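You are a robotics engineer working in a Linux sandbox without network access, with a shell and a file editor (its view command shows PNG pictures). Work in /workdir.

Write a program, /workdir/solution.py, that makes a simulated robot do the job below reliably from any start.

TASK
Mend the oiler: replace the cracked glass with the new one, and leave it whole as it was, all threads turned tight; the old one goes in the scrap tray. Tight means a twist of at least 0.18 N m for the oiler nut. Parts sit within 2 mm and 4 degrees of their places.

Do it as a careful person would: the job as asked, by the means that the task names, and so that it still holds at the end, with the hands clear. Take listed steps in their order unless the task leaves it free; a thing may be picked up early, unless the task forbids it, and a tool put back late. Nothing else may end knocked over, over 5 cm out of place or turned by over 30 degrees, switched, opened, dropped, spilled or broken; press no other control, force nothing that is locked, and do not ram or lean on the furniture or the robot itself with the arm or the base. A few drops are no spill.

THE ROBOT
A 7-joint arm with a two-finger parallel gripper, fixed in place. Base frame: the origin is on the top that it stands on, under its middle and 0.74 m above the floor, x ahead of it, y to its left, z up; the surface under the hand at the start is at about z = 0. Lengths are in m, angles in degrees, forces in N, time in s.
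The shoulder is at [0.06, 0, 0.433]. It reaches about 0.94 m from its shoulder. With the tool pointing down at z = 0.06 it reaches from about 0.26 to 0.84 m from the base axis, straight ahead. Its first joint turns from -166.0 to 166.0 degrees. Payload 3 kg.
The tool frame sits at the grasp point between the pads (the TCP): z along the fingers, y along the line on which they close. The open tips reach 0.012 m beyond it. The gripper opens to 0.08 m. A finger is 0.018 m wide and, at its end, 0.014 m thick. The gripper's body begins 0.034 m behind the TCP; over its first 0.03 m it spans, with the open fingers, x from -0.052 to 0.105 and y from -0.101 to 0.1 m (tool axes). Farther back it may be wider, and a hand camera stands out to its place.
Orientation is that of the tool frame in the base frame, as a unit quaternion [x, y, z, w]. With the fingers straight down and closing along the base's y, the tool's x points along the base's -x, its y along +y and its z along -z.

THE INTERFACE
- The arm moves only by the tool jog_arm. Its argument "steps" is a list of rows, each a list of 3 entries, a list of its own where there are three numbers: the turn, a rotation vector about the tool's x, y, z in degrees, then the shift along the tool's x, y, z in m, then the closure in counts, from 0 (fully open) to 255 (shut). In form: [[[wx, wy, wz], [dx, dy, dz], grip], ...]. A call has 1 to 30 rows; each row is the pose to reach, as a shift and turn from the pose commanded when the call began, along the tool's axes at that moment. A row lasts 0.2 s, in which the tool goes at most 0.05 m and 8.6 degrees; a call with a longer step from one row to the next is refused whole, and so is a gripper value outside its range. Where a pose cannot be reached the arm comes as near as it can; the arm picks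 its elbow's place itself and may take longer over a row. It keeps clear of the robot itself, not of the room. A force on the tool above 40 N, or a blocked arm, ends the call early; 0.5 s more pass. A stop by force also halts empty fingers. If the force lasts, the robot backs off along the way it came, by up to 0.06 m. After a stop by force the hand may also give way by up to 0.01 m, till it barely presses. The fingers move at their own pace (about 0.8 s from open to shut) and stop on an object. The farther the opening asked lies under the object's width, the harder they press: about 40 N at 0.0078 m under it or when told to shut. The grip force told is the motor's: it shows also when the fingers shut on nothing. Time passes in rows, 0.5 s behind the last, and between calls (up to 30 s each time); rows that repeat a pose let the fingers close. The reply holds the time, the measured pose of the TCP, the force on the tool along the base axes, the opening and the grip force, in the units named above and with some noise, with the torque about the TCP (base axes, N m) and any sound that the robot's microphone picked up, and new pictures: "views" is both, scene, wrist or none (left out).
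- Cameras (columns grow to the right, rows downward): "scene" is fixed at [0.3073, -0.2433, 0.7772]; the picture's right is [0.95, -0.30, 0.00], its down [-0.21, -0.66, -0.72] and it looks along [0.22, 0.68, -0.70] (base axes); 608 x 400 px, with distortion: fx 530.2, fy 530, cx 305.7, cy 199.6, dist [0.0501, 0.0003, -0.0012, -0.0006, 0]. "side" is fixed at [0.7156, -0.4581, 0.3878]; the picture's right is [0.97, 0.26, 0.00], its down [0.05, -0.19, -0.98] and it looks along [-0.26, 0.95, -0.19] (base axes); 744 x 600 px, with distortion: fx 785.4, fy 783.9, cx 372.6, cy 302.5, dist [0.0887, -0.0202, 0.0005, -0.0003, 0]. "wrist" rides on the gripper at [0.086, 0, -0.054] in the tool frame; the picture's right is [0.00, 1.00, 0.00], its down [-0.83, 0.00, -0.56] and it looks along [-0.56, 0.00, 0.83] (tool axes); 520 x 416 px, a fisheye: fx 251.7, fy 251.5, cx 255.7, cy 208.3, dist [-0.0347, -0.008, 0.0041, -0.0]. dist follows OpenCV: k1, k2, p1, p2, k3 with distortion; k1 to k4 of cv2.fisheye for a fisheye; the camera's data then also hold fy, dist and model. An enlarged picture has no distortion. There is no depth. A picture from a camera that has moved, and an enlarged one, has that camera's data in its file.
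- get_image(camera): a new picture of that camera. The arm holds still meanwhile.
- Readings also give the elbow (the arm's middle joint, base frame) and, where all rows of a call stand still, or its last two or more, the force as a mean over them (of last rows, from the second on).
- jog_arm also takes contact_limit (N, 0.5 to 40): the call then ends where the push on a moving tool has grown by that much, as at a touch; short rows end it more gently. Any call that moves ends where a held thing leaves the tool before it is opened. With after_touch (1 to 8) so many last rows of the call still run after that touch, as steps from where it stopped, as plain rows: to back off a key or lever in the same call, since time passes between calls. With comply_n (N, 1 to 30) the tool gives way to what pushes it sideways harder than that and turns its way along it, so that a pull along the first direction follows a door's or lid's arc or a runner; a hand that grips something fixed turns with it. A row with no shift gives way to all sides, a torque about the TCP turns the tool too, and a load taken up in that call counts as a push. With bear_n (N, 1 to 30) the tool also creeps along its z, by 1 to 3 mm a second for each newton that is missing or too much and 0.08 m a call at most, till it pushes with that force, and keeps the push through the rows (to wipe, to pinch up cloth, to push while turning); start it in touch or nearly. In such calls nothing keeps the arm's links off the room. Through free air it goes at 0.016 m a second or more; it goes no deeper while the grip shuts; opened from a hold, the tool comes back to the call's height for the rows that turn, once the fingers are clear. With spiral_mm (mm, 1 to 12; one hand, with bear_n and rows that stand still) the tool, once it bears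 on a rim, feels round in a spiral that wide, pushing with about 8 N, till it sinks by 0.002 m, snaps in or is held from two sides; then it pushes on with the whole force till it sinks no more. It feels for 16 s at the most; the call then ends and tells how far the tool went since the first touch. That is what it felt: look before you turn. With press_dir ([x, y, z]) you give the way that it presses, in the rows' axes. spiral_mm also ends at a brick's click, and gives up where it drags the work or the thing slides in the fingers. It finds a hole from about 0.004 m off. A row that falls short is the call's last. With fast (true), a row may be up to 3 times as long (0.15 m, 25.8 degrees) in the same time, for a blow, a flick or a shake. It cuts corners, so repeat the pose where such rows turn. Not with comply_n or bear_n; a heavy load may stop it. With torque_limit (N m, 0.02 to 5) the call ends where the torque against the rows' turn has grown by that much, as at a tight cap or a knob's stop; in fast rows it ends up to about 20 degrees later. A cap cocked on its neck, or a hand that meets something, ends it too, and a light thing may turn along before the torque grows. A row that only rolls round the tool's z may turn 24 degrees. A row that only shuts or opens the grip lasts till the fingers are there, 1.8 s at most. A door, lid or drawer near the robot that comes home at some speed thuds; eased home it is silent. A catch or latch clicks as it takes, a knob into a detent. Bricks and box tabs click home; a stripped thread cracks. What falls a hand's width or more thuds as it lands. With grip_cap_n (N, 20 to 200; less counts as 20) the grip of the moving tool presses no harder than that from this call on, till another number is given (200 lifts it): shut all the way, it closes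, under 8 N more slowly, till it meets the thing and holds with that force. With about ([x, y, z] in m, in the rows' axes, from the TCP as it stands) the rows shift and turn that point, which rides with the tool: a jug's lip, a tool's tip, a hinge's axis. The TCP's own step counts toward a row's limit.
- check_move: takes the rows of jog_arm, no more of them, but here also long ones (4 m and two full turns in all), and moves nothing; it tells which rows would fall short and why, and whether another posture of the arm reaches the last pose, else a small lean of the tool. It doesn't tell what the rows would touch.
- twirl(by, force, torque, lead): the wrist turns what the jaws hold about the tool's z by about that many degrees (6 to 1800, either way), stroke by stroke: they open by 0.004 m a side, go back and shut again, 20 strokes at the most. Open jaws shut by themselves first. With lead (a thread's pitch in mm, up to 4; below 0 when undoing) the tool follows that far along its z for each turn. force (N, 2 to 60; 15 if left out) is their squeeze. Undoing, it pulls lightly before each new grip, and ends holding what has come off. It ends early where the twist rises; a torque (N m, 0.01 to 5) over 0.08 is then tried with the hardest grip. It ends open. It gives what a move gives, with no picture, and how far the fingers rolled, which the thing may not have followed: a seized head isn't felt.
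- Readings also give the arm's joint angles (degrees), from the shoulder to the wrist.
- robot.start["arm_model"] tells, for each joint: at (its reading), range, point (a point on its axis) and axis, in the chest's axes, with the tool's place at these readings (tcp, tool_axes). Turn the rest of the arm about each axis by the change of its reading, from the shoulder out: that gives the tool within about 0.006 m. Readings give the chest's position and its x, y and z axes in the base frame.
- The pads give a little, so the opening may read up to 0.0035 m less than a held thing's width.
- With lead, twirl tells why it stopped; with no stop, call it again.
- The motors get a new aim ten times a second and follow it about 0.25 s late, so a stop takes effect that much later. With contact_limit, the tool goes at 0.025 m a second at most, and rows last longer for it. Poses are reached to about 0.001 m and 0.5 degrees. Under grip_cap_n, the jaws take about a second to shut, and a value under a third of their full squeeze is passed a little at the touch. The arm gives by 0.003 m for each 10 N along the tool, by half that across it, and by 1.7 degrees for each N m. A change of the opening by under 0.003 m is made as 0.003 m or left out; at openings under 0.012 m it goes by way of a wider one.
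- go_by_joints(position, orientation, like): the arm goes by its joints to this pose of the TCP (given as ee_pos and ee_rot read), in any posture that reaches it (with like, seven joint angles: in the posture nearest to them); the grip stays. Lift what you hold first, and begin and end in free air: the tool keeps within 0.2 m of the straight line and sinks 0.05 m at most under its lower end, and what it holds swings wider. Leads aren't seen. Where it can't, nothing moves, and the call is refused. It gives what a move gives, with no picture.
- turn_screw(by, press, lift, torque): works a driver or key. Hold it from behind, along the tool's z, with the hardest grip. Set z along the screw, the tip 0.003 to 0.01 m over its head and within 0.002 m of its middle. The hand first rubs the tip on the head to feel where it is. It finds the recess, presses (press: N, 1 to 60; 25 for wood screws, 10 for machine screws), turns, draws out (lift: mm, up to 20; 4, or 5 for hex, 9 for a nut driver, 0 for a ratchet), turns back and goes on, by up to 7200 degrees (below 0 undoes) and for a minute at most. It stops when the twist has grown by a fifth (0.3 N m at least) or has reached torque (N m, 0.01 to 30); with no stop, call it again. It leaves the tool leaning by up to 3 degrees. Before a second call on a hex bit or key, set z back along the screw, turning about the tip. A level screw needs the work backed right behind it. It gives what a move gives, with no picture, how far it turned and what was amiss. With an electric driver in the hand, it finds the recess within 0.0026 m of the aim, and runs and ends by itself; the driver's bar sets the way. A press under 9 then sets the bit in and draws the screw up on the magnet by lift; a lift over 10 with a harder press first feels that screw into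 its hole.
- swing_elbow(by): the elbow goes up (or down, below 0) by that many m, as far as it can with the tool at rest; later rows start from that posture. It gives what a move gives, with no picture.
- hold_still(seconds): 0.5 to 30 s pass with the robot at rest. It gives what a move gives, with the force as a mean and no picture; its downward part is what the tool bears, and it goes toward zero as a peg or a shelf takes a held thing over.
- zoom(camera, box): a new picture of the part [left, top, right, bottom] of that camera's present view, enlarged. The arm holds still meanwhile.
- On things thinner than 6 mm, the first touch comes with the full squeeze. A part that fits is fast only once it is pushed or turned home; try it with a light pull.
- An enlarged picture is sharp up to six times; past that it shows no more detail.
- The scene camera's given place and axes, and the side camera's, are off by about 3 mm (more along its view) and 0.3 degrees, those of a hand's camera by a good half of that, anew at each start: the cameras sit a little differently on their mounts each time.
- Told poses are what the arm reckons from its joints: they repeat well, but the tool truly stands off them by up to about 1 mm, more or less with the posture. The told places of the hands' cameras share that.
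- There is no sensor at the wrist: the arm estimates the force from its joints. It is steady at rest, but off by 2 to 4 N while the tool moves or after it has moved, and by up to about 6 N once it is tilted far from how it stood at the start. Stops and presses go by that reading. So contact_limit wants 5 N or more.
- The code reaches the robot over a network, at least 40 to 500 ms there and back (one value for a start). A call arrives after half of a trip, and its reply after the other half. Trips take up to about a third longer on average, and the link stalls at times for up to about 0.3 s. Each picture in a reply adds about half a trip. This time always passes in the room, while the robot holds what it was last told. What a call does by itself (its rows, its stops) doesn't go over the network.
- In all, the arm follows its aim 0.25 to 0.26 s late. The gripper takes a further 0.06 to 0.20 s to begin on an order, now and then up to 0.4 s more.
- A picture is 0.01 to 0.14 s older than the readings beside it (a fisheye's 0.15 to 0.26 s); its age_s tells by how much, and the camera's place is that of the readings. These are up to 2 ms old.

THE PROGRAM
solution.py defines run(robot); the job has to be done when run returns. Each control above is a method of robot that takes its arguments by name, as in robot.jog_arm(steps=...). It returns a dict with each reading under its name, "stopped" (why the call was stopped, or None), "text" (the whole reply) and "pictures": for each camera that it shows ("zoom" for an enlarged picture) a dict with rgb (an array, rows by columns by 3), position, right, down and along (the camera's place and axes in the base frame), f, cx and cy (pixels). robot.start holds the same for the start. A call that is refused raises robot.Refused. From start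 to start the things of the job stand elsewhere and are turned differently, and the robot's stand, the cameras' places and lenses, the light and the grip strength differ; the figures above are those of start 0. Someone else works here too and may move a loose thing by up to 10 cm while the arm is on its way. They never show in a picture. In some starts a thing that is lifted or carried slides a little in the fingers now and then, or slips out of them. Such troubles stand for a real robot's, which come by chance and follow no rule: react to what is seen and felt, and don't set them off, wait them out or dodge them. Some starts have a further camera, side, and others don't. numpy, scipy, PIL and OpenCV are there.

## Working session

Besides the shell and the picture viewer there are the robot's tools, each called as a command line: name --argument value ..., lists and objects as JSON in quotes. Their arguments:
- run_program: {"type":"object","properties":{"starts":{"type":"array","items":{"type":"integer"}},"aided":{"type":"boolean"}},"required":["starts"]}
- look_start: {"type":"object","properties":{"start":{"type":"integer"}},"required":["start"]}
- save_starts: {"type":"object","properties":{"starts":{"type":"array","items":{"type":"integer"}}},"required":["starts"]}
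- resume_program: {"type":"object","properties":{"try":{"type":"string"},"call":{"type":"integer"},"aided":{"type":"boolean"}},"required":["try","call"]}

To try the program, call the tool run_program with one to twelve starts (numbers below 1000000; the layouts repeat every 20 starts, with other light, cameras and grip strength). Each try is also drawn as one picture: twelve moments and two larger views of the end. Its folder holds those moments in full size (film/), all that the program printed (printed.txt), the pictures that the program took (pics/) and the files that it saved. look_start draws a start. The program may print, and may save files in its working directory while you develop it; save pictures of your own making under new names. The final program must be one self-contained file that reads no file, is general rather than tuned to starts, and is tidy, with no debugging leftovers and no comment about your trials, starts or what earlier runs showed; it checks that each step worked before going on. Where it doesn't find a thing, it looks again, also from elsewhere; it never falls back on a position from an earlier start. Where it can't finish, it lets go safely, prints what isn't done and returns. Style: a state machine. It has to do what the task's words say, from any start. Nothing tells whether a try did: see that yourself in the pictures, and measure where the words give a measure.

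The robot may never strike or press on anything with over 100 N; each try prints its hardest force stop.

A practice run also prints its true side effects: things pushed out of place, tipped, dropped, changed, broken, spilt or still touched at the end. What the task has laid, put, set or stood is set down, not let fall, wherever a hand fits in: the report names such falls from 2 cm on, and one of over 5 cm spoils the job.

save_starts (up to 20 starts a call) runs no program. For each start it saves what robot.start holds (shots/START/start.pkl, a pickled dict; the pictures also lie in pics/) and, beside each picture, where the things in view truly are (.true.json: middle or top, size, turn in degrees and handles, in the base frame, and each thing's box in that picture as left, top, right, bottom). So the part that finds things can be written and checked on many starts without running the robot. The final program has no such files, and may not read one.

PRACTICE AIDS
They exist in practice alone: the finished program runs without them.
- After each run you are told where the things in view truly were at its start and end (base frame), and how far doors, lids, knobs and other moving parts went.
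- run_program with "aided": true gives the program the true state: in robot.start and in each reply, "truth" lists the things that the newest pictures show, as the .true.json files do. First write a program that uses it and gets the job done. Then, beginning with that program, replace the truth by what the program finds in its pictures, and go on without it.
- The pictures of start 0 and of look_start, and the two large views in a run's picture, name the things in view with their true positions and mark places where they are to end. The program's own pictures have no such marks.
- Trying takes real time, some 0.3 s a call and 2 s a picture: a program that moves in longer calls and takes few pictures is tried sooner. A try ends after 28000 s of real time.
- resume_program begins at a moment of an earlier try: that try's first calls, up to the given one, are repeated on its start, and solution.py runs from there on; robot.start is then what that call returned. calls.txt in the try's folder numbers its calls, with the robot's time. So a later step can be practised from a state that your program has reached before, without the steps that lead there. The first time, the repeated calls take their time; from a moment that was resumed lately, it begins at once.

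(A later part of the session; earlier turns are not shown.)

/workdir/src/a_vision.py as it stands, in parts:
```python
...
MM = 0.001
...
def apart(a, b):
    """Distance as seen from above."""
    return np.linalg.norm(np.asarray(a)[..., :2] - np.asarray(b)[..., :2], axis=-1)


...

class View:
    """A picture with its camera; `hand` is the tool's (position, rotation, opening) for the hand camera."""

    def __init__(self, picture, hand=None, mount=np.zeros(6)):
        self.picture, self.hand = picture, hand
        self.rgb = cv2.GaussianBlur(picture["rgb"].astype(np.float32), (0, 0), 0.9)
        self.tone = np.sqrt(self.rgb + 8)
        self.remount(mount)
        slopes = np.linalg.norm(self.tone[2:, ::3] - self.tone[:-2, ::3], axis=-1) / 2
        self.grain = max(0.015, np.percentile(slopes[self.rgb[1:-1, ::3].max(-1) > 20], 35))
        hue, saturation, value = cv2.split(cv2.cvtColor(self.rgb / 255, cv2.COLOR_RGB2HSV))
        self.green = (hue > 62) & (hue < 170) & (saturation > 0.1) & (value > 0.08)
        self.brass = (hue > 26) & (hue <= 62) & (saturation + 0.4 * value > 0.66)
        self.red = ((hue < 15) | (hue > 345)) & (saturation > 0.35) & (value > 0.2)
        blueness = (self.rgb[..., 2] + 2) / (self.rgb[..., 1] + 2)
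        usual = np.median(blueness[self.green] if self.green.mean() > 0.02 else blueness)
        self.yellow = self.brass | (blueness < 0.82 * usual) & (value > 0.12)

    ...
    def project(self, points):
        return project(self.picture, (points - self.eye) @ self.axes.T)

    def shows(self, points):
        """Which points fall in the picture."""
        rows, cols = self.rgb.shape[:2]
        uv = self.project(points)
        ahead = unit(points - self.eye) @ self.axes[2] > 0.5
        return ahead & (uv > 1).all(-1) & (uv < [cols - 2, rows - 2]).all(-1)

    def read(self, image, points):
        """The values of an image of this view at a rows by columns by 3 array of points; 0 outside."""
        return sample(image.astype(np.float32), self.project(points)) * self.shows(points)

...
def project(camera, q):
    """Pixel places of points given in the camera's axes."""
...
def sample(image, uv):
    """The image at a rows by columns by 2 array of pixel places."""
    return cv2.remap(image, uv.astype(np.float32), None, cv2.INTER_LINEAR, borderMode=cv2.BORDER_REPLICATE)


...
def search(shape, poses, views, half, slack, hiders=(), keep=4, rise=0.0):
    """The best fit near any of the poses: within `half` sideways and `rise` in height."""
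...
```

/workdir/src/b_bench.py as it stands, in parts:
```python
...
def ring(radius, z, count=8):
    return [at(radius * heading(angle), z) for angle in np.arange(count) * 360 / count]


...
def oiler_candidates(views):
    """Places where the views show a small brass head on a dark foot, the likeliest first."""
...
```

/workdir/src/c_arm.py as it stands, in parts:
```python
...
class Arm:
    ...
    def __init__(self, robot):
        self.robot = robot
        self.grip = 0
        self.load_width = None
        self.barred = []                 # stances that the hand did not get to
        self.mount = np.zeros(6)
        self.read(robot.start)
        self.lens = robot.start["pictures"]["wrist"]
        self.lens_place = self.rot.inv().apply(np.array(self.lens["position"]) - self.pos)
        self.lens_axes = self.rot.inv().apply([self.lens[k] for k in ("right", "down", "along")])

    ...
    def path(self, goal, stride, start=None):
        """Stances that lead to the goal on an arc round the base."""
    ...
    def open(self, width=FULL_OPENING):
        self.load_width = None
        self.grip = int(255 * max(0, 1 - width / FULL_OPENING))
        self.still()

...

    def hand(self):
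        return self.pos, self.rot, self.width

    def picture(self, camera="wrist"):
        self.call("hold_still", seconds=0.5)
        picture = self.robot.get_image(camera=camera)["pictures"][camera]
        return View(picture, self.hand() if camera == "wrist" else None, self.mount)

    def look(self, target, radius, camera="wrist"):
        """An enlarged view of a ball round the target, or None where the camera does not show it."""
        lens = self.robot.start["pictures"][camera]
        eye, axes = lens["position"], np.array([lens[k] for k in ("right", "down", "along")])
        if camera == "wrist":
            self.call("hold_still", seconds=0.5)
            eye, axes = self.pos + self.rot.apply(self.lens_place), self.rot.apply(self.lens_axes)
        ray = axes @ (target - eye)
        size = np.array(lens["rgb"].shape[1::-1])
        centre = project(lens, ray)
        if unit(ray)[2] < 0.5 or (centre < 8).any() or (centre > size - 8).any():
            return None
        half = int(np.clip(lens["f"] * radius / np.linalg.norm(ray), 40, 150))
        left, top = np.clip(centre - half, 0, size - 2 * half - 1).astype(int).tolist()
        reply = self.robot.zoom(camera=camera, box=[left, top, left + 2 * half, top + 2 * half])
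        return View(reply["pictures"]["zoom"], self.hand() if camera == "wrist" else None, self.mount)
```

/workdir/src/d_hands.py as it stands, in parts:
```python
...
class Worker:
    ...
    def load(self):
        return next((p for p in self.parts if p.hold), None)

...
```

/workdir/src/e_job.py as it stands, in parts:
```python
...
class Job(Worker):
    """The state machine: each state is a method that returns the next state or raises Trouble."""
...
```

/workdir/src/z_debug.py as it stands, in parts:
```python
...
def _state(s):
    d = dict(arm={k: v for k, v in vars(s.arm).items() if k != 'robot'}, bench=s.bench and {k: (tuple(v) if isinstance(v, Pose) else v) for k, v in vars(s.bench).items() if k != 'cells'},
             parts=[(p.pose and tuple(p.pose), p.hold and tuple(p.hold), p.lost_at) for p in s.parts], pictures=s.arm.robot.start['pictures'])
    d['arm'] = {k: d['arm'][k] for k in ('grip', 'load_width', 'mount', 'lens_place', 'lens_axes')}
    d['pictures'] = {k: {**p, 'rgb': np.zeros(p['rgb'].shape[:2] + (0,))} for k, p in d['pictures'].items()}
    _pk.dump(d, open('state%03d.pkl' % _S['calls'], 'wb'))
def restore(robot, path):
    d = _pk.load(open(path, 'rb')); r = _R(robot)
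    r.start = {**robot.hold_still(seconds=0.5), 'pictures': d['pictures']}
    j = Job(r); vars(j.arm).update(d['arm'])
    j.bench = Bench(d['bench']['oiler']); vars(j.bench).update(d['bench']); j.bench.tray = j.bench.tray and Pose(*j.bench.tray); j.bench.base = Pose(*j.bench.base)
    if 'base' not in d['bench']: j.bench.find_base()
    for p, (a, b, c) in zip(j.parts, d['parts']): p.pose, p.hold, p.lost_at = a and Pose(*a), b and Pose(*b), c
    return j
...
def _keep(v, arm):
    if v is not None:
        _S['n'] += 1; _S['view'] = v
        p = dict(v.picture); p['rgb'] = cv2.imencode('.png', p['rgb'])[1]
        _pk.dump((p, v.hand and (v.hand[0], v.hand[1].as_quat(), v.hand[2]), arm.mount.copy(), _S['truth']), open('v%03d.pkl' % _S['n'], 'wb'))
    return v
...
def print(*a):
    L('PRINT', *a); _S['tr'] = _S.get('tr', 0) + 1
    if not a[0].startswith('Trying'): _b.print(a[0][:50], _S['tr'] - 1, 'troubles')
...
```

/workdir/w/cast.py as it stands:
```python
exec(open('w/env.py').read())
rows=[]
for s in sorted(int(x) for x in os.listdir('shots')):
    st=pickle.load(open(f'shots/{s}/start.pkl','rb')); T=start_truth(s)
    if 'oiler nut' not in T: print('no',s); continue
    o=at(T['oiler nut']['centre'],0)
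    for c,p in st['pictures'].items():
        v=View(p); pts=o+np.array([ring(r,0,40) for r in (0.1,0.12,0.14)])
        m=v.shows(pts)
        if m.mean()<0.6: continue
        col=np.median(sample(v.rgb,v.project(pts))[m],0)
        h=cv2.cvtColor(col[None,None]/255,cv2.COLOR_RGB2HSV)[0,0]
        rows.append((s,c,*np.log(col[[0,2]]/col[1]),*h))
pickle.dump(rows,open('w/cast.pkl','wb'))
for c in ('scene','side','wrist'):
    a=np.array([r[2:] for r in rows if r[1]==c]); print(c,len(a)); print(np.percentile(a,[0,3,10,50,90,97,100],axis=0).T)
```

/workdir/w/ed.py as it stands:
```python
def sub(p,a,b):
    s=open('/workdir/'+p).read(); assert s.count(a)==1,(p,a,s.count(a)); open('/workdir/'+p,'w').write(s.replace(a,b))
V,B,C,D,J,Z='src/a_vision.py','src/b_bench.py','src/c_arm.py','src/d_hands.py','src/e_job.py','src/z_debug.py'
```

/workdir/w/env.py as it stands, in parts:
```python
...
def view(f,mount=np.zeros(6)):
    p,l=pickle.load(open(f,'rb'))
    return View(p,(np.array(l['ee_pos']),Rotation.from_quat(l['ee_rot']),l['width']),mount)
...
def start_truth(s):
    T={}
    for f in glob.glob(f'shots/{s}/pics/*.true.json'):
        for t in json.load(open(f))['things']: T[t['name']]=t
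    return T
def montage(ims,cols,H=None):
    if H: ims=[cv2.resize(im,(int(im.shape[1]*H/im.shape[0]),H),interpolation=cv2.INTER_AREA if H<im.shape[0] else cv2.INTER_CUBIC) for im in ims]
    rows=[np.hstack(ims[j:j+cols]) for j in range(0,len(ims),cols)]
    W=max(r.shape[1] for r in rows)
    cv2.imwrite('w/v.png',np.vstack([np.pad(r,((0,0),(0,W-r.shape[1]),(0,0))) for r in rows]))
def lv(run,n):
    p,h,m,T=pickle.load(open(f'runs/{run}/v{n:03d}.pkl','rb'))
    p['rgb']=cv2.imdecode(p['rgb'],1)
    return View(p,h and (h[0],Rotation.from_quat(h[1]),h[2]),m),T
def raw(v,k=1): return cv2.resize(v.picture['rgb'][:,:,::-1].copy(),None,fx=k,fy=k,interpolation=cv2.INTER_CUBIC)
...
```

```bash
cd /workdir && cat > w/cast2.py <<'E'
exec(open('w/env.py').read())
seen={}
for d in sorted(glob.glob('runs/*_start*')):
    r=d[5:]; s=int(r.split('start')[1])
    if s in seen or not os.path.exists(d+'/v012.pkl') or not os.path.exists(d+'/log.txt'): continue
    m=re.search(r' oiler \[(.*?)\]',open(d+'/log.txt').read())
    if not m: continue
    o=np.array(m.group(1).split(),float)*MM; out=[]
    for n in range(1,14):
        try: v,T=lv(r,n)
        except Exception: break
        if v.picture.get('model')=='fisheye' and apart(v.hand[0],o)<0.2 and abs(v.hand[0][2]-0.33)<0.01:
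            pts=o+np.array([ring(q,0,40) for q in (0.1,0.12,0.14)]); k=v.shows(pts)
            col=np.median(sample(v.rgb,v.project(pts))[k],0)
            palm=np.median(v.rgb[385:410,200:320].reshape(-1,3),0)
            out.append((n,np.log(col[[0,2]]/col[1]),np.log(palm[[0,2]]/palm[1]),col[1]))
    if out: seen[s]=(r,o,out)
pickle.dump(seen,open('w/cast2.pkl','wb'))
L=sorted(seen.items(),key=lambda kv:kv[1][2][0][1][0])
print(len(L))
for s,(r,o,out) in L[:5]+L[-12:]: print(r,*[x for y in out for x in y])
a=np.array([np.r_[v[2][0][1],v[2][0][3]] for v in seen.values()]); print(a.mean(0),a.std(0),a.min(0),a.max(0))
E
python3 w/cast2.py
```

```text
89
060_start97 5 [-0.23 -0.25] [-0.06 -0.21] 124.79935 11 [-0.21 -0.27] [ 0.   -0.17] 115.26417
060_start90 5 [-0.2  -0.24] [ 0.04 -0.14] 129.24707 11 [-0.2  -0.25] [-0.   -0.21] 120.86101
040_start48 5 [-0.2  -0.25] [ 0.05 -0.16] 108.43606 11 [-0.15 -0.22] [-0.07 -0.23] 106.29689
040_start52 5 [-0.2  -0.27] [ 0.08 -0.11] 108.64853 11 [-0.19 -0.26] [-0.08 -0.19] 104.44937
040_start57 5 [-0.2  -0.27] [-0.02 -0.21] 110.820724 11 [-0.18 -0.26] [ 0.01 -0.2 ] 117.12672
052_start80 5 [-0.09 -0.35] [ 0.06 -0.29] 119.44171 11 [-0.08 -0.36] [ 0.07 -0.29] 109.417786
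040_start46 5 [-0.09 -0.3 ] [ 0.07 -0.24] 91.45736 11 [-0.11 -0.35] [ 0.09 -0.23] 99.07479
040_start54 5 [-0.09 -0.3 ] [ 0.03 -0.27] 190.84573 11 [-0.09 -0.31] [ 0.05 -0.21] 194.97798
040_start53 5 [-0.09 -0.35] [ 0.11 -0.22] 128.78741 11 [-0.07 -0.32] [ 0.04 -0.28] 126.89363
041_start63 5 [-0.09 -0.33] [ 0.08 -0.27] 129.45511 11 [-0.07 -0.35] [ 0.09 -0.22] 114.74245
052_start82 2 [-0.09 -0.34] [ 0.12 -0.22] 132.68033 5 [-0.1  -0.32] [ 0.07 -0.27] 122.28177 11 [-0.1  -0.32] [ 0.14 -0.22] 125.960495
075_start206 5 [-0.08 -0.26] [ 0.07 -0.17] 101.208176 11 [-0.11 -0.29] [ 0.11 -0.18] 106.78564
041_start60 5 [-0.08 -0.33] [ 0.09 -0.25] 97.61459 11 [-0.1  -0.33] [ 0.14 -0.19] 94.81718
034_start33 5 [-0.07 -0.32] [ 0.12 -0.2 ] 124.64882 11 [-0.05 -0.33] [ 0.04 -0.27] 132.76743
018_start1 5 [-0.06 -0.3 ] [ 0.11 -0.15] 127.45041 11 [-0.09 -0.28] [ 0.01 -0.24] 131.47394 12 [-0.09 -0.28] [ 0.01 -0.24] 139.13939
075_start201 5 [-0.04 -0.33] [ 0.14 -0.18] 115.14133 11 [-0.08 -0.33] [ 0.04 -0.28] 113.67767
075_start212 5 [ 0.02 -0.4 ] [ 0.3  -0.25] 116.33009 11 [ 0.05 -0.38] [ 0.15 -0.35] 104.70186
[ -0.14  -0.31 113.25] [ 0.04  0.03 15.57] [-0.23 -0.4  79.98] [  0.02  -0.22 190.85]
```

save_starts --starts '[212,2000,2001,2002,2003,2004,2005,2006,2007,2008,2009,2010,2011,2012,2013,2014,2015,2016,2017,2018]'

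```text
shots/212: start.pkl, pics/000_scene.true.json, pics/000_wrist.true.json, pics/000_side.true.json
shots/2000: start.pkl, pics/000_scene.true.json, pics/000_wrist.true.json, pics/000_side.true.json
shots/2001: start.pkl, pics/000_scene.true.json, pics/000_wrist.true.json, pics/000_side.true.json
shots/2002: start.pkl, pics/000_scene.true.json, pics/000_wrist.true.json, pics/000_side.true.json
shots/2003: start.pkl, pics/000_scene.true.json, pics/000_wrist.true.json, pics/000_side.true.json
shots/2004: start.pkl, pics/000_scene.true.json, pics/000_wrist.true.json, pics/000_side.true.json
shots/2005: start.pkl, pics/000_scene.true.json, pics/000_wrist.true.json, pics/000_side.true.json
shots/2006: start.pkl, pics/000_scene.true.json, pics/000_wrist.true.json, pics/000_side.true.json
shots/2007: start.pkl, pics/000_scene.true.json, pics/000_wrist.true.json, pics/000_side.true.json
shots/2008: start.pkl, pics/000_scene.true.json, pics/000_wrist.true.json, pics/000_side.true.json
shots/2009: start.pkl, pics/000_scene.true.json, pics/000_wrist.true.json, pics/000_side.true.json
shots/2010: start.pkl, pics/000_scene.true.json, pics/000_wrist.true.json, pics/000_side.true.json
shots/2011: start.pkl, pics/000_scene.true.json, pics/000_wrist.true.json, pics/000_side.true.json
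shots/2012: start.pkl, pics/000_scene.true.json, pics/000_wrist.true.json, pics/000_side.true.json
shots/2013: start.pkl, pics/000_scene.true.json, pics/000_wrist.true.json, pics/000_side.true.json
shots/2014: start.pkl, pics/000_scene.true.json, pics/000_wrist.true.json, pics/000_side.true.json
shots/2015: start.pkl, pics/000_scene.true.json, pics/000_wrist.true.json, pics/000_side.true.json
shots/2016: start.pkl, pics/000_scene.true.json, pics/000_wrist.true.json, pics/000_side.true.json
shots/2017: start.pkl, pics/000_scene.true.json, pics/000_wrist.true.json, pics/000_side.true.json
shots/2018: start.pkl, pics/000_scene.true.json, pics/000_wrist.true.json, pics/000_side.true.json
```

save_starts --starts '[2019,2020,2021,2022,2023,2024,2025,2026,2027,2028,2029,2030,2031,2032,2033,2034,2035,2036,2037,2038]'

```text
shots/2019: start.pkl, pics/000_scene.true.json, pics/000_wrist.true.json, pics/000_side.true.json
shots/2020: start.pkl, pics/000_scene.true.json, pics/000_wrist.true.json, pics/000_side.true.json
shots/2021: start.pkl, pics/000_scene.true.json, pics/000_wrist.true.json, pics/000_side.true.json
shots/2022: start.pkl, pics/000_scene.true.json, pics/000_wrist.true.json, pics/000_side.true.json
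shots/2023: start.pkl, pics/000_scene.true.json, pics/000_wrist.true.json, pics/000_side.true.json
shots/2024: start.pkl, pics/000_scene.true.json, pics/000_wrist.true.json, pics/000_side.true.json
shots/2025: start.pkl, pics/000_scene.true.json, pics/000_wrist.true.json, pics/000_side.true.json
shots/2026: start.pkl, pics/000_scene.true.json, pics/000_wrist.true.json, pics/000_side.true.json
shots/2027: start.pkl, pics/000_scene.true.json, pics/000_wrist.true.json, pics/000_side.true.json
shots/2028: start.pkl, pics/000_scene.true.json, pics/000_wrist.true.json, pics/000_side.true.json
shots/2029: start.pkl, pics/000_scene.true.json, pics/000_wrist.true.json, pics/000_side.true.json
shots/2030: start.pkl, pics/000_scene.true.json, pics/000_wrist.true.json, pics/000_side.true.json
shots/2031: start.pkl, pics/000_scene.true.json, pics/000_wrist.true.json, pics/000_side.true.json
shots/2032: start.pkl, pics/000_scene.true.json, pics/000_wrist.true.json, pics/000_side.true.json
shots/2033: start.pkl, pics/000_scene.true.json, pics/000_wrist.true.json, pics/000_side.true.json
shots/2034: start.pkl, pics/000_scene.true.json, pics/000_wrist.true.json, pics/000_side.true.json
shots/2035: start.pkl, pics/000_scene.true.json, pics/000_wrist.true.json, pics/000_side.true.json
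shots/2036: start.pkl, pics/000_scene.true.json, pics/000_wrist.true.json, pics/000_side.true.json
shots/2037: start.pkl, pics/000_scene.true.json, pics/000_wrist.true.json, pics/000_side.true.json
shots/2038: start.pkl, pics/000_scene.true.json, pics/000_wrist.true.json, pics/000_side.true.json
```

save_starts --starts '[2039,2040,2041,2042,2043,2044,2045,2046,2047,2048,2049,2050,2051,2052,2053,2054,2055,2056,2057,2058]'

```text
shots/2039: start.pkl, pics/000_scene.true.json, pics/000_wrist.true.json, pics/000_side.true.json
shots/2040: start.pkl, pics/000_scene.true.json, pics/000_wrist.true.json, pics/000_side.true.json
shots/2041: start.pkl, pics/000_scene.true.json, pics/000_wrist.true.json, pics/000_side.true.json
shots/2042: start.pkl, pics/000_scene.true.json, pics/000_wrist.true.json, pics/000_side.true.json
shots/2043: start.pkl, pics/000_scene.true.json, pics/000_wrist.true.json, pics/000_side.true.json
shots/2044: start.pkl, pics/000_scene.true.json, pics/000_wrist.true.json, pics/000_side.true.json
shots/2045: start.pkl, pics/000_scene.true.json, pics/000_wrist.true.json, pics/000_side.true.json
shots/2046: start.pkl, pics/000_scene.true.json, pics/000_wrist.true.json, pics/000_side.true.json
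shots/2047: start.pkl, pics/000_scene.true.json, pics/000_wrist.true.json, pics/000_side.true.json
shots/2048: start.pkl, pics/000_scene.true.json, pics/000_wrist.true.json, pics/000_side.true.json
shots/2049: start.pkl, pics/000_scene.true.json, pics/000_wrist.true.json, pics/000_side.true.json
shots/2050: start.pkl, pics/000_scene.true.json, pics/000_wrist.true.json, pics/000_side.true.json
shots/2051: start.pkl, pics/000_scene.true.json, pics/000_wrist.true.json, pics/000_side.true.json
shots/2052: start.pkl, pics/000_scene.true.json, pics/000_wrist.true.json, pics/000_side.true.json
shots/2053: start.pkl, pics/000_scene.true.json, pics/000_wrist.true.json, pics/000_side.true.json
shots/2054: start.pkl, pics/000_scene.true.json, pics/000_wrist.true.json, pics/000_side.true.json
shots/2055: start.pkl, pics/000_scene.true.json, pics/000_wrist.true.json, pics/000_side.true.json
shots/2056: start.pkl, pics/000_scene.true.json, pics/000_wrist.true.json, pics/000_side.true.json
shots/2057: start.pkl, pics/000_scene.true.json, pics/000_wrist.true.json, pics/000_side.true.json
shots/2058: start.pkl, pics/000_scene.true.json, pics/000_wrist.true.json, pics/000_side.true.json
```

save_starts --starts '[2059,2060,2061,2062,2063,2064,2065,2066,2067,2068,2069,2070,2071,2072,2073,2074,2075,2076,2077,2078]'

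```text
shots/2059: start.pkl, pics/000_scene.true.json, pics/000_wrist.true.json, pics/000_side.true.json
shots/2060: start.pkl, pics/000_scene.true.json, pics/000_wrist.true.json, pics/000_side.true.json
shots/2061: start.pkl, pics/000_scene.true.json, pics/000_wrist.true.json, pics/000_side.true.json
shots/2062: start.pkl, pics/000_scene.true.json, pics/000_wrist.true.json, pics/000_side.true.json
shots/2063: start.pkl, pics/000_scene.true.json, pics/000_wrist.true.json, pics/000_side.true.json
shots/2064: start.pkl, pics/000_scene.true.json, pics/000_wrist.true.json, pics/000_side.true.json
shots/2065: start.pkl, pics/000_scene.true.json, pics/000_wrist.true.json, pics/000_side.true.json
shots/2066: start.pkl, pics/000_scene.true.json, pics/000_wrist.true.json, pics/000_side.true.json
shots/2067: start.pkl, pics/000_scene.true.json, pics/000_wrist.true.json, pics/000_side.true.json
shots/2068: start.pkl, pics/000_scene.true.json, pics/000_wrist.true.json, pics/000_side.true.json
shots/2069: start.pkl, pics/000_scene.true.json, pics/000_wrist.true.json, pics/000_side.true.json
shots/2070: start.pkl, pics/000_scene.true.json, pics/000_wrist.true.json, pics/000_side.true.json
shots/2071: start.pkl, pics/000_scene.true.json, pics/000_wrist.true.json, pics/000_side.true.json
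shots/2072: start.pkl, pics/000_scene.true.json, pics/000_wrist.true.json, pics/000_side.true.json
shots/2073: start.pkl, pics/000_scene.true.json, pics/000_wrist.true.json, pics/000_side.true.json
shots/2074: start.pkl, pics/000_scene.true.json, pics/000_wrist.true.json, pics/000_side.true.json
shots/2075: start.pkl, pics/000_scene.true.json, pics/000_wrist.true.json, pics/000_side.true.json
shots/2076: start.pkl, pics/000_scene.true.json, pics/000_wrist.true.json, pics/000_side.true.json
shots/2077: start.pkl, pics/000_scene.true.json, pics/000_wrist.true.json, pics/000_side.true.json
shots/2078: start.pkl, pics/000_scene.true.json, pics/000_wrist.true.json, pics/000_side.true.json
```

```bash
cd /workdir && python3 - <<'E'
import glob,re,numpy as np
good={};bad=[]
for f in sorted(glob.glob('runs/0[4-9]*/log.txt')):
    prev=''
    for l in open(f):
        m=re.search(r'v(\d+) settle (.*?) score ([\d.]+) ev (-?\d+) \[(.*?)\] lean ([\d.]+) y ([\d.-]+)/([\d.-]+) (ERR \[(.*?)\])?',l)
        if m:
            sc=float(m.group(3)); own,ar=float(m.group(7)),float(m.group(8))
            err=np.linalg.norm(np.array(m.group(10).split(),float)) if m.group(10) else 999
            ok=sc>=0.45 and (own<0.2 if m.group(2)=='new glass' else own>ar+0.18)
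            if err<8: good.setdefault(m.group(2),[]).append(sc)
            elif ok: bad.append((f[5:-8],m.group(1),m.group(2),sc,m.group(4),m.group(5),m.group(6),own,ar,round(err)))
for k,v in good.items(): print(k,len(v),np.percentile(v,[0,1,3,10,50]))
for b in bad: print(*b)
E
```

```text
new glass 252 [0.43   0.49   0.5253 0.55   0.67  ]
nut 970 [0.47 0.54 0.57 0.66 0.83]
cover 336 [0.37   0.467  0.5505 0.76   0.83  ]
cracked glass 264 [0.41   0.4363 0.4789 0.55   0.64  ]
041_start61 042 nut 0.61 59 341.4 425.2 16.0 180.0 0.49 0.0 999
041_start67 115 nut 0.55 39 524.4 49.6 16.0 180.0 0.93 0.0 999
041_start67 116 nut 0.74 107 524.8 49.2 16.2 180.0 0.96 0.0 999
042_start55 004 cover 0.56 29 550.7 177.8 130.5 180.0 1.0 0.34 999
042_start55 005 cover 0.76 139 550.6 178.5 132.0 180.0 0.32 0.0 999
043_start61 027 cover 0.61 106 633.7 64.5 21.9 180.0 0.94 0.0 999
043_start61 028 cracked glass 0.68 182 409.1 368.1 67.4 0.1 0.68 0.26 999
043_start61 030 cracked glass 0.66 226 433.8 514.9 3.8 0.1 0.6 0.05 999
043_start61 031 new glass 0.69 254 499.9 296.5 -0.3 0.1 0.0 0.0 999
043_start61 034 new glass 0.71 185 408.4 368.4 67.1 0.0 0.06 0.3 999
043_start61 036 cover 0.7 162 634.2 63.9 21.8 180.0 0.94 0.0 999
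043_start67 040 nut 0.46 5 477.3 211.5 167.9 76.8 0.95 0.55 198
043_start67 043 nut 0.48 8 479.3 208.3 168.7 75.2 0.97 0.55 201
044_start61 033 cover 0.65 129 478.2 81.1 21.9 180.0 0.94 0.0 999
044_start61 034 cover 0.79 214 478.2 81.1 21.6 180.0 0.98 0.0 999
044_start75 040 cover 0.86 244 549.6 178.0 131.0 180.0 0.89 0.0 999
044_start75 041 cover 0.79 152 549.3 177.6 132.2 180.0 0.32 0.0 999
044_start79 034 cover 0.62 114 332.6 419.1 21.7 180.0 0.75 0.0 999
044_start79 035 cover 0.72 179 332.2 419.4 21.7 179.9 0.92 0.01 999
050_start75 001 cover 0.77 142 549.1 177.9 132.1 180.0 0.32 0.0 999
050_start75 007 nut 0.6 58 485.6 26.4 16.0 180.0 0.96 0.0 999
050_start75 008 nut 0.77 118 484.6 25.6 16.1 180.0 0.83 0.0 999
052_start88 044 new glass 0.59 145 610.6 141.4 -0.1 0.1 0.0 0.0 999
052_start88 045 new glass 0.67 232 610.5 141.7 -0.1 0.1 0.0 0.0 999
052_start88 055 cover 0.82 199 409.4 368.5 116.4 0.0 0.85 0.09 999
052_start88 056 nut 0.83 101 435.8 136.8 0.0 0.0 0.88 0.0 999
052_start88 059 nut 0.77 85 408.7 368.4 146.9 0.0 0.92 0.44 999
052_start88 060 nut 0.81 96 409.0 368.0 147.0 0.0 0.97 0.31 999
052_start88 061 nut 0.79 91 409.2 368.0 143.4 0.0 0.95 0.35 999
052_start88 062 nut 0.82 100 409.1 368.1 139.2 0.0 0.97 0.38 999
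060_start85 047 cover 0.83 205 408.4 369.9 116.7 0.0 0.81 0.15 999
060_start85 048 nut 0.84 103 310.4 467.8 0.1 0.0 0.87 0.0 999
060_start85 051 nut 0.8 95 409.0 369.0 147.4 0.0 0.87 0.42 999
060_start85 052 nut 0.83 102 408.5 368.8 147.0 0.0 0.87 0.26 999
060_start85 053 nut 0.81 96 408.6 368.9 143.4 0.0 0.84 0.29 999
060_start85 054 nut 0.81 97 408.5 368.8 139.7 0.0 0.84 0.31 999
060_start90 018 nut 0.58 51 51.5 548.8 16.0 180.0 0.95 0.0 999
060_start90 019 cover 0.84 212 196.2 439.9 116.9 0.0 0.87 0.14 999
060_start90 021 cover 0.82 211 148.6 572.5 -0.0 0.0 0.91 0.0 999
060_start90 022 cracked glass 0.62 167 196.2 440.1 67.7 0.1 0.68 0.24 999
060_start90 024 cracked glass 0.57 94 196.2 440.0 67.2 0.0 0.78 0.18 999
060_start90 025 cracked glass 0.62 166 196.5 439.7 67.7 0.1 0.72 0.23 999
060_start90 027 cracked glass 0.62 181 405.6 446.5 3.8 0.1 0.64 0.07 999
060_start90 028 new glass 0.66 221 189.2 335.9 -0.1 0.1 0.0 0.0 999
060_start90 030 new glass 0.6 153 184.5 334.3 -0.2 0.1 0.0 0.0 999
060_start90 031 new glass 0.64 205 184.2 334.0 -0.1 0.1 0.0 0.0 999
060_start90 035 cover 0.82 214 148.6 572.5 0.0 0.0 0.89 0.0 999
060_start90 037 cover 0.72 158 149.5 571.5 -0.0 0.0 0.87 0.0 999
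060_start90 038 cover 0.82 213 150.1 571.5 0.0 0.0 0.92 0.0 999
060_start90 041 cover 0.84 209 196.7 440.0 116.8 0.0 0.84 0.09 999
060_start90 042 nut 0.79 125 51.8 548.3 16.2 180.0 0.95 0.0 999
060_start91 035 cracked glass 0.58 133 574.3 196.0 18.3 49.0 0.54 0.33 775
060_start91 052 cracked glass 0.59 147 574.4 197.7 18.3 49.1 0.55 0.32 774
060_start91 056 cracked glass 0.59 145 597.9 39.3 20.8 57.8 0.5 0.31 934
060_start91 059 cracked glass 0.52 71 587.1 101.5 21.0 59.2 0.52 0.26 871
060_start91 066 cracked glass 0.45 3 599.7 64.1 31.4 76.5 0.49 0.22 911
060_start91 068 cracked glass 0.5 52 599.3 63.4 33.6 77.1 0.48 0.25 911
060_start91 074 cracked glass 0.65 210 596.8 25.2 27.0 59.8 0.51 0.22 948
060_start91 076 cracked glass 0.64 201 598.9 20.4 20.8 58.2 0.45 0.18 953
060_start91 078 cracked glass 0.64 204 598.9 23.1 20.9 58.3 0.49 0.21 950
060_start91 081 cracked glass 0.49 39 587.3 97.8 20.9 59.0 0.52 0.26 875
060_start91 084 cracked glass 0.63 186 597.0 34.9 21.5 57.4 0.5 0.29 938
060_start91 086 cracked glass 0.65 209 594.8 33.2 27.3 58.2 0.49 0.28 940
060_start91 088 cracked glass 0.64 196 598.6 20.8 20.8 58.1 0.46 0.18 953
060_start91 091 cracked glass 0.5 54 587.4 102.7 21.0 59.4 0.52 0.27 870
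060_start91 094 cracked glass 0.59 150 597.3 30.4 20.6 57.1 0.49 0.27 943
060_start97 019 nut 0.61 66 469.2 -71.6 16.0 180.0 0.44 0.0 999
060_start97 020 cover 0.87 226 549.8 128.7 116.7 0.0 0.94 0.17 999
060_start97 023 cover 0.8 208 576.4 -12.1 -0.1 0.0 0.87 0.0 999
060_start97 024 cracked glass 0.67 209 549.7 128.4 67.7 0.1 0.66 0.26 999
060_start97 026 cracked glass 0.7 259 440.0 276.3 3.9 0.1 0.62 0.0 999
060_start97 027 new glass 0.73 300 664.0 200.4 -0.2 0.1 0.0 0.0 999
060_start97 030 new glass 0.72 257 549.8 128.5 67.5 0.1 0.12 0.26 999
060_start97 031 cover 0.88 246 576.6 -11.2 -0.3 0.0 0.93 0.0 999
060_start97 034 cover 0.84 229 574.9 34.8 -0.1 0.0 0.65 0.0 999
060_start97 035 cover 0.85 233 574.9 35.2 -0.2 0.0 0.92 0.0 999
060_start97 039 cover 0.86 221 549.4 128.3 116.7 0.0 0.89 0.14 999
060_start97 040 nut 0.77 116 469.4 -71.7 16.1 180.0 0.95 0.0 999
060_start97 045 nut 0.7 98 510.1 420.1 16.0 180.0 0.94 0.0 999
060_start97 046 nut 0.79 124 510.1 420.1 16.1 180.0 0.95 0.0 999
075_start212 012 new glass 0.55 106 182.3 728.3 28.6 72.1 0.06 0.05 259
```

```bash
cd /workdir && python3 w/cast.py && python3 - <<'E'
import pickle,numpy as np
rows=pickle.load(open('/workdir/w/cast.pkl','rb'))
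rows.sort(key=lambda r:r[2]-r[3])
for r in rows[:6]+rows[-8:]: print(r[0],r[1],np.round(r[2:],2))
rows.sort(key=lambda r:r[-1])
for r in rows[:3]+rows[-4:]: print(r[0],r[1],np.round(r[2:],2))
E
```

```text
scene 118
[[ -0.28  -0.23  -0.2   -0.14  -0.08  -0.06  -0.03]
 [ -0.4   -0.38  -0.36  -0.31  -0.27  -0.24  -0.19]
 [ 67.4   71.86  76.81  89.86 104.47 109.04 135.75]
 [  0.21   0.22   0.24   0.27   0.3    0.32   0.33]
 [  0.34   0.37   0.38   0.44   0.53   0.59   0.66]]
side 112
[[ -0.24  -0.23  -0.21  -0.17  -0.11  -0.09  -0.  ]
 [ -0.38  -0.36  -0.35  -0.31  -0.27  -0.24  -0.22]
 [ 60.89  77.97  81.85  93.42 106.63 114.75 123.58]
 [  0.2    0.21   0.24   0.27   0.29   0.3    0.32]
 [  0.32   0.35   0.37   0.43   0.51   0.57   0.61]]
wrist 109
[[ -0.26  -0.22  -0.2   -0.14  -0.09  -0.07   0.01]
 [ -0.4   -0.36  -0.35  -0.31  -0.25  -0.22  -0.2 ]
 [ 58.24  74.78  78.32  89.98 105.02 116.86 124.86]
 [  0.19   0.2    0.22   0.27   0.29   0.3    0.34]
 [  0.35   0.36   0.39   0.45   0.55   0.59   0.63]]
2020 scene [ -0.27  -0.19 135.75   0.23   0.43]
2069 wrist [ -0.22  -0.2  124.86   0.2    0.57]
2000 side [ -0.24  -0.23 123.58   0.21   0.39]
10 scene [ -0.28  -0.27 122.92   0.25   0.4 ]
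1112 wrist [ -0.22  -0.2  123.16   0.19   0.45]
2027 wrist [ -0.26  -0.26 119.21   0.23   0.42]
1052 scene [-0.09 -0.38 75.53  0.32  0.5 ]
2047 scene [-6.000e-02 -3.600e-01  7.115e+01  3.000e-01  4.200e-01]
2050 scene [-5.0e-02 -3.6e-01  7.0e+01  3.0e-01  4.1e-01]
2011 scene [-7.000e-02 -3.700e-01  7.282e+01  3.100e-01  4.500e-01]
2024 wrist [-0.09 -0.4  76.25  0.33  0.36]
1046 scene [-0.08 -0.39 74.51  0.33  0.37]
1092 scene [-4.00e-02 -4.00e-01  6.74e+01  3.30e-01  4.30e-01]
212 wrist [ 1.000e-02 -4.000e-01  5.824e+01  3.400e-01  4.500e-01]
2003 side [-0.15 -0.29 93.4   0.25  0.32]
2054 side [-0.13 -0.29 90.44  0.25  0.33]
2027 scene [ -0.21  -0.29 106.37   0.25   0.34]
4 side [ -0.19  -0.28 101.29   0.25   0.61]
2037 wrist [-0.17 -0.27 98.59  0.24  0.61]
9 wrist [-0.14 -0.29 89.99  0.25  0.63]
4 scene [-0.09 -0.28 80.56  0.25  0.66]
```

```bash
cd /workdir && python3 - <<'E'
exec(open('w/ed.py').read())
sub(V,'''class View:
    """A picture with its camera; `hand` is the tool's (position, rotation, opening) for the hand camera."""

    def __init__(self, picture, hand=None, mount=np.zeros(6)):
''','''TABLE_TINT = np.array([0.87, 1.0, 0.735])     # the table's green without a colour cast


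def white_balance(rgb):
    """Gains that undo a camera's colour cast, taken from the table: the greenest part of a wide picture."""
    pixels = cv2.blur(rgb, (9, 9))[::4, ::4].reshape(-1, 3) + 1.0
    gains = np.log(TABLE_TINT * pixels[:, 1:2] / pixels)
    gains = gains[(pixels[:, 1] > 50) & (np.abs(gains).max(1) < 0.3)]
    if len(gains) < len(pixels) / 20:
        return np.ones(3)
    greenest = np.median(gains[np.argsort(-gains.sum(1))[:len(pixels) // 8]], 0)
    return np.exp(np.average(gains, 0, np.exp(-(np.linalg.norm(gains - greenest, axis=1) / 0.08) ** 2)))


class View:
    """A picture with its camera; `hand` is the tool's (position, rotation, opening) for the hand camera."""

    def __init__(self, picture, hand, mount, gains):
''')
sub(V,'''        hue, saturation, value = cv2.split(cv2.cvtColor(self.rgb / 255, cv2.COLOR_RGB2HSV))
''','''        balanced = np.where(self.rgb > 250, 1, np.minimum(self.rgb * gains / 255, 1)).astype(np.float32)
        hue, saturation, value = cv2.split(cv2.cvtColor(balanced, cv2.COLOR_RGB2HSV))
''')
sub(C,'''        self.mount = np.zeros(6)
''','''        self.mount = np.zeros(6)
        self.gains = {}                  # of each camera, from its last wide picture
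''')
sub(C,'''    def hand(self):
        return self.pos, self.rot, self.width
''','''    def view(self, picture, camera):
        hand = (self.pos, self.rot, self.width) if camera == "wrist" else None
        return View(picture, hand, self.mount, self.gains[camera])
''')
sub(C,'''        return View(picture, self.hand() if camera == "wrist" else None, self.mount)
''','''        self.gains[camera] = white_balance(picture["rgb"])
        return self.view(picture, camera)
''')
sub(C,'''        return View(reply["pictures"]["zoom"], self.hand() if camera == "wrist" else None, self.mount)
''','''        return self.view(reply["pictures"]["zoom"], camera)
''')
sub(Z,'''        p = dict(v.picture); p['rgb']''','''        p = dict(v.picture); p['gains'] = arm.gains.get('wrist') if v.hand else np.ones(3); p['rgb']''')
sub(Z,''''lens_place', 'lens_axes')}''',''''lens_place', 'lens_axes', 'gains')}''')
sub(Z,'''    j = Job(r); vars''','''    j = Job(r); j.arm.gains = {'wrist': np.ones(3)}; vars''')
s=open('w/env.py').read()
s=s.replace("return View(p,h and (h[0],Rotation.from_quat(h[1]),h[2]),m),T","return View(p,h and (h[0],Rotation.from_quat(h[1]),h[2]),m,gains if gains is not None else white_balance(p['rgb']) if 'dist' in p else p.get('gains',np.ones(3))),T").replace("def lv(run,n):","def lv(run,n,gains=None):")
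open('w/env.py','w').write(s)
E
cat > w/cast3.py <<'E'
exec(open('w/env.py').read())
rows=pickle.load(open('w/cast.pkl','rb')); E=[]
for s,c,r,b,*_ in rows:
    p=pickle.load(open(f'shots/{s}/start.pkl','rb'))['pictures'][c]
    g=np.log(white_balance(p['rgb'])/TABLE_TINT); E.append((r+g[0],b+g[2],s,c))
a=np.array([e[:2] for e in E]); print(a.mean(0)*100,a.std(0)*100)
for e in sorted(E,key=lambda e:-np.hypot(*e[:2]))[:6]: print(np.round(e[:2],3),e[2:])
W=[]
for s,(r,o,out) in pickle.load(open('w/cast2.pkl','rb')).items():
    ref=np.mean([x[1] for x in out],0)
    for f in sorted(glob.glob(f'runs/{r}/v*.pkl')):
        p,h,m,T=pickle.load(open(f,'rb'))
        if p.get('model')=='fisheye':
            g=np.log(white_balance(cv2.imdecode(p['rgb'],1))/TABLE_TINT); W.append((*(ref+g[[0,2]]),f,h[0]))
a=np.array([e[:2] for e in W]); print(len(a),a.mean(0)*100,a.std(0)*100)
for e in sorted(W,key=lambda e:-np.hypot(*e[:2]))[:8]: print(np.round(e[:2],3),*e[2:])
E
python3 w/cast3.py
```

```text
[2.49 0.86] [2.7  1.36]
[0.2  0.03] (2021, 'side')
[0.16 0.03] (2021, 'scene')
[0.14 0.03] (2004, 'wrist')
[0.12 0.03] (2021, 'wrist')
[ 0.12 -0.01] (1026, 'scene')
[0.09 0.04] (2004, 'side')
1008 [2.68 1.32] [2.04 1.2 ]
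[0.07 0.06] runs/041_start61/v019.pkl [0.41 0.21 0.14]
[0.08 0.05] runs/034_start41/v019.pkl [0.41 0.21 0.14]
[0.09 0.03] runs/052_start81/v005.pkl [0.41 0.37 0.33]
[0.09 0.03] runs/052_start81/v011.pkl [0.41 0.37 0.33]
[0.08 0.04] runs/052_start81/v019.pkl [0.25 0.32 0.14]
[0.09 0.02] runs/052_start81/v020.pkl [0.25 0.32 0.33]
[0.09 0.01] runs/052_start81/v023.pkl [0.42 0.5  0.33]
[0.08 0.02] runs/052_start81/v031.pkl [0.41 0.37 0.33]
```

```bash
cd /workdir && python3 - <<'E'
exec(open('w/env.py').read())
ims=[]
for s in range(2020,2040):
    p=pickle.load(open(f'shots/{s}/start.pkl','rb'))['pictures']['wrist']
    ims.append(p['rgb'][:,:,::-1].copy())
montage(ims,5,220)
E
```

```text
(no output)
```

View /workdir/w/v.png

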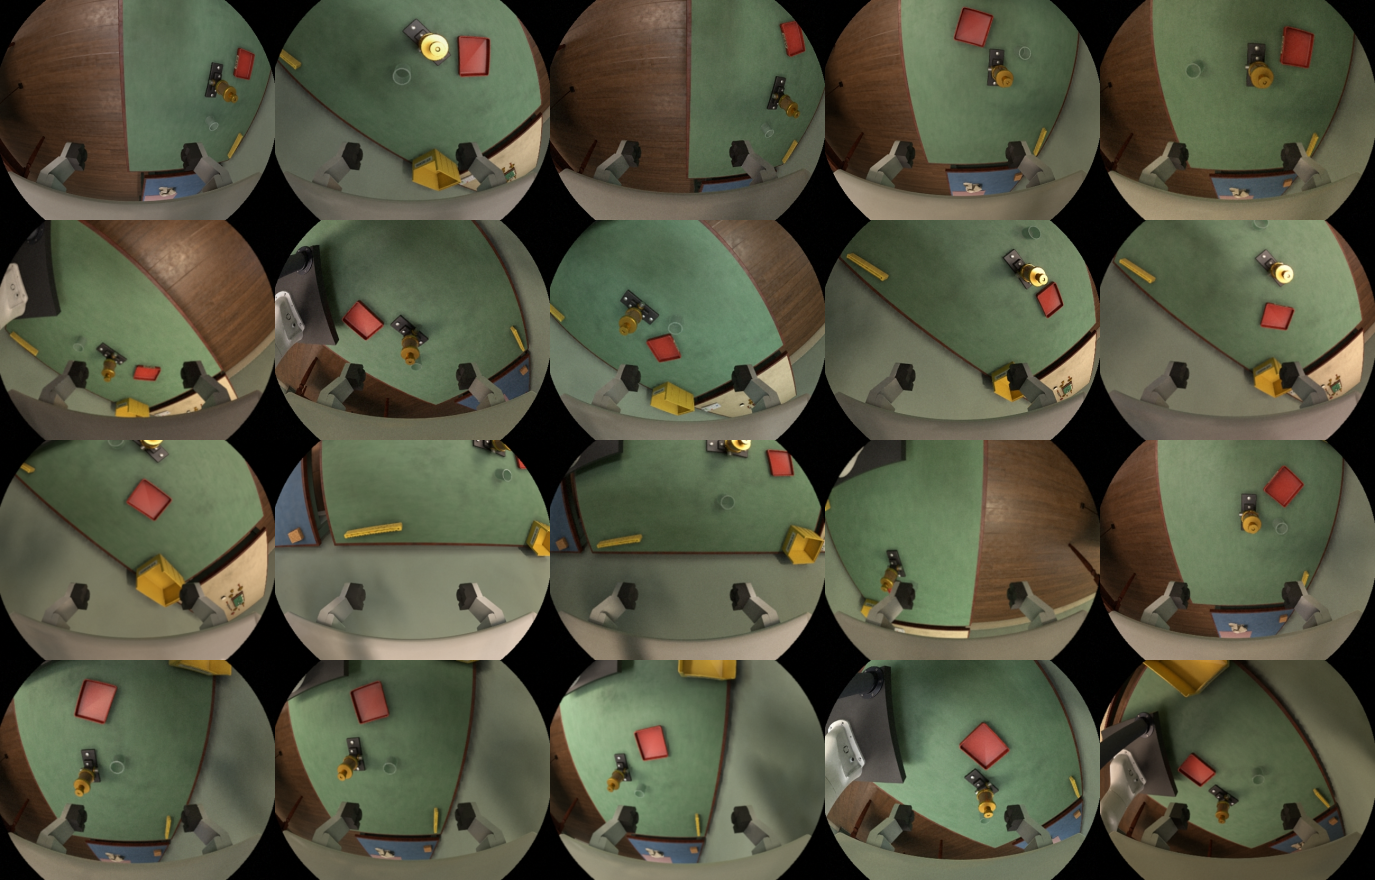

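```bash
cd /workdir && sed -i 's/TABLE_TINT = np.array(\[0.87, 1.0, 0.735\])/TABLE_TINT = np.array([0.85, 1.0, 0.73])/' src/a_vision.py && cat > w/cand.py <<'E'
exec(open('w/env.py').read())
from multiprocessing import Pool
cv2.setNumThreads(1)
def one(s):
    st=pickle.load(open(f'shots/{s}/start.pkl','rb')); o=np.array(start_truth(s)['oiler nut']['centre'])
    out=[]
    for cams,cast,k in ((('scene','wrist','side'),0,1),(('scene','wrist'),0,1),(('scene','wrist'),0.12,1),(('scene','wrist'),-0.12,1),(('scene','wrist'),0,1.5),(('scene','wrist'),0,0.65)):
        vs=[]
        for c,p in st['pictures'].items():
            if c not in cams: continue
            p=dict(p); p['rgb']=np.clip(p['rgb']*np.exp([cast,0,-cast])*k,0,255).astype(np.uint8)
            vs.append(View(p,None,np.zeros(6),white_balance(p['rgb'])))
        c=oiler_candidates(vs); d=[apart(x,o) for x in c[:4]]
        out.append(next((i for i,x in enumerate(d) if x<0.035),9))
    return s,out
with Pool(os.cpu_count()) as P: R=P.map(one,sorted(int(x) for x in os.listdir('shots')))
print(len(R),[r for r in R if any(r[1])])
E
time python3 w/cand.py; nproc
```

```text
121 [(2066, [0, 9, 9, 9, 9, 0])]
2
real	2m57.321s
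user	5m30.219s
sys	0m3.375s
```

```bash
cd /workdir && python3 - <<'E'
exec(open('w/env.py').read())
st=pickle.load(open('shots/2066/start.pkl','rb')); ims=[]
print([s for s in os.listdir('shots') if not os.path.exists(f'shots/{s}/pics/000_side.png')])
for c,p in st['pictures'].items():
    v=View(p,None,np.zeros(6),white_balance(p['rgb'])); a=raw(v); b=a.copy(); b[v.brass]=(255,0,255); b[v.green]//=2; ims+=[a,b]
montage(ims[:4],2,380)
E
```

```text
[]
```

View /workdir/w/v.png

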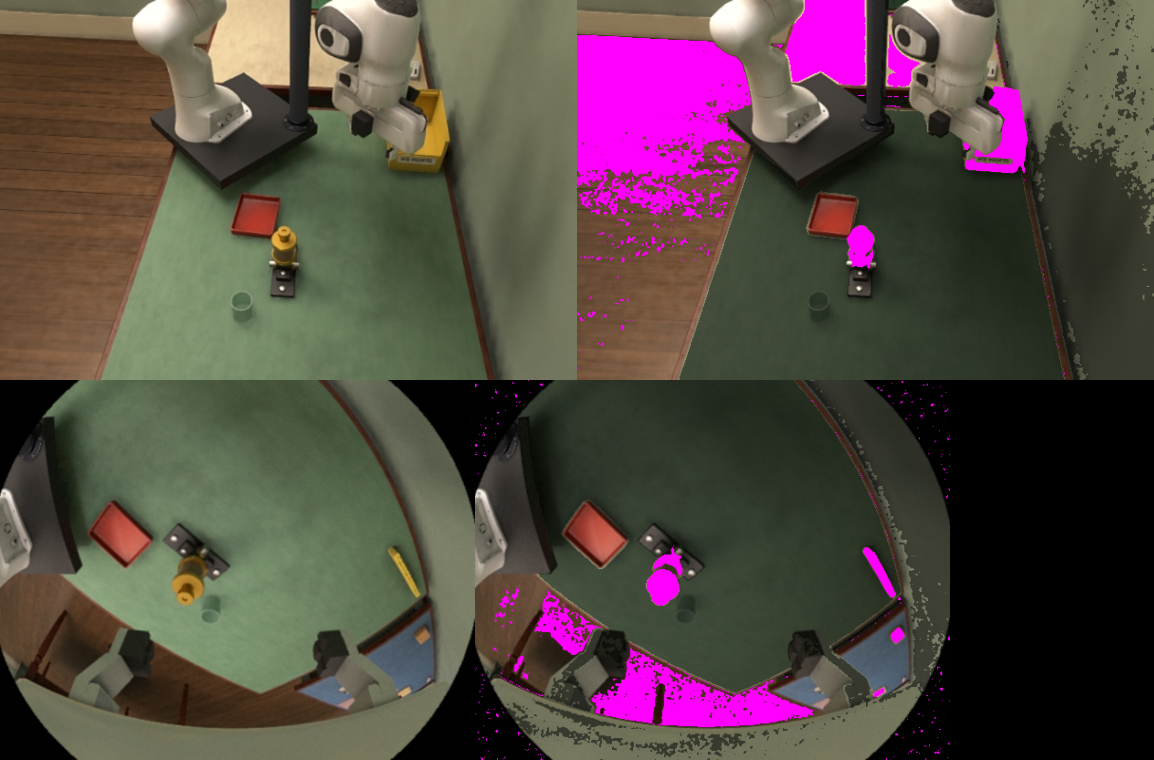

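```bash
cd /workdir && cat > w/cand2.py <<'E'
exec(open('w/env.py').read())
from multiprocessing import Pool
cv2.setNumThreads(1)
def one(s):
    st=pickle.load(open(f'shots/{s}/start.pkl','rb')); o=np.array(start_truth(s)['oiler nut']['centre'])
    vs={c:View(p,None,np.zeros(6),white_balance(p['rgb'])) for c,p in st['pictures'].items()}
    return s,[[round(apart(x,o)*1000) for x in oiler_candidates([vs[c] for c in cams])[:4]] or [999] for cams in (('scene','wrist'),('scene','wrist','side'))]
with Pool(os.cpu_count()) as P: R=P.map(one,sorted(int(x) for x in os.listdir('shots')))
print(sorted(R,key=lambda r:-max(r[1][0][0],r[1][1][0]))[:8])
E
python3 w/cand2.py
```

```text
[(2066, [[37, 385, 668, 533], [3, 385, 668, 370]]), (2015, [[31, 436, 402, 405], [14, 436, 402, 405]]), (2052, [[27, 754, 434], [31, 594, 754, 434]]), (2041, [[30, 17], [1, 166, 230]]), (1092, [[26, 666, 717], [13, 666, 717, 1088]]), (2064, [[24], [6, 557, 536, 679]]), (0, [[22, 412, 376, 511], [7, 550, 412, 376]]), (1030, [[22, 531], [15, 531]])]
```

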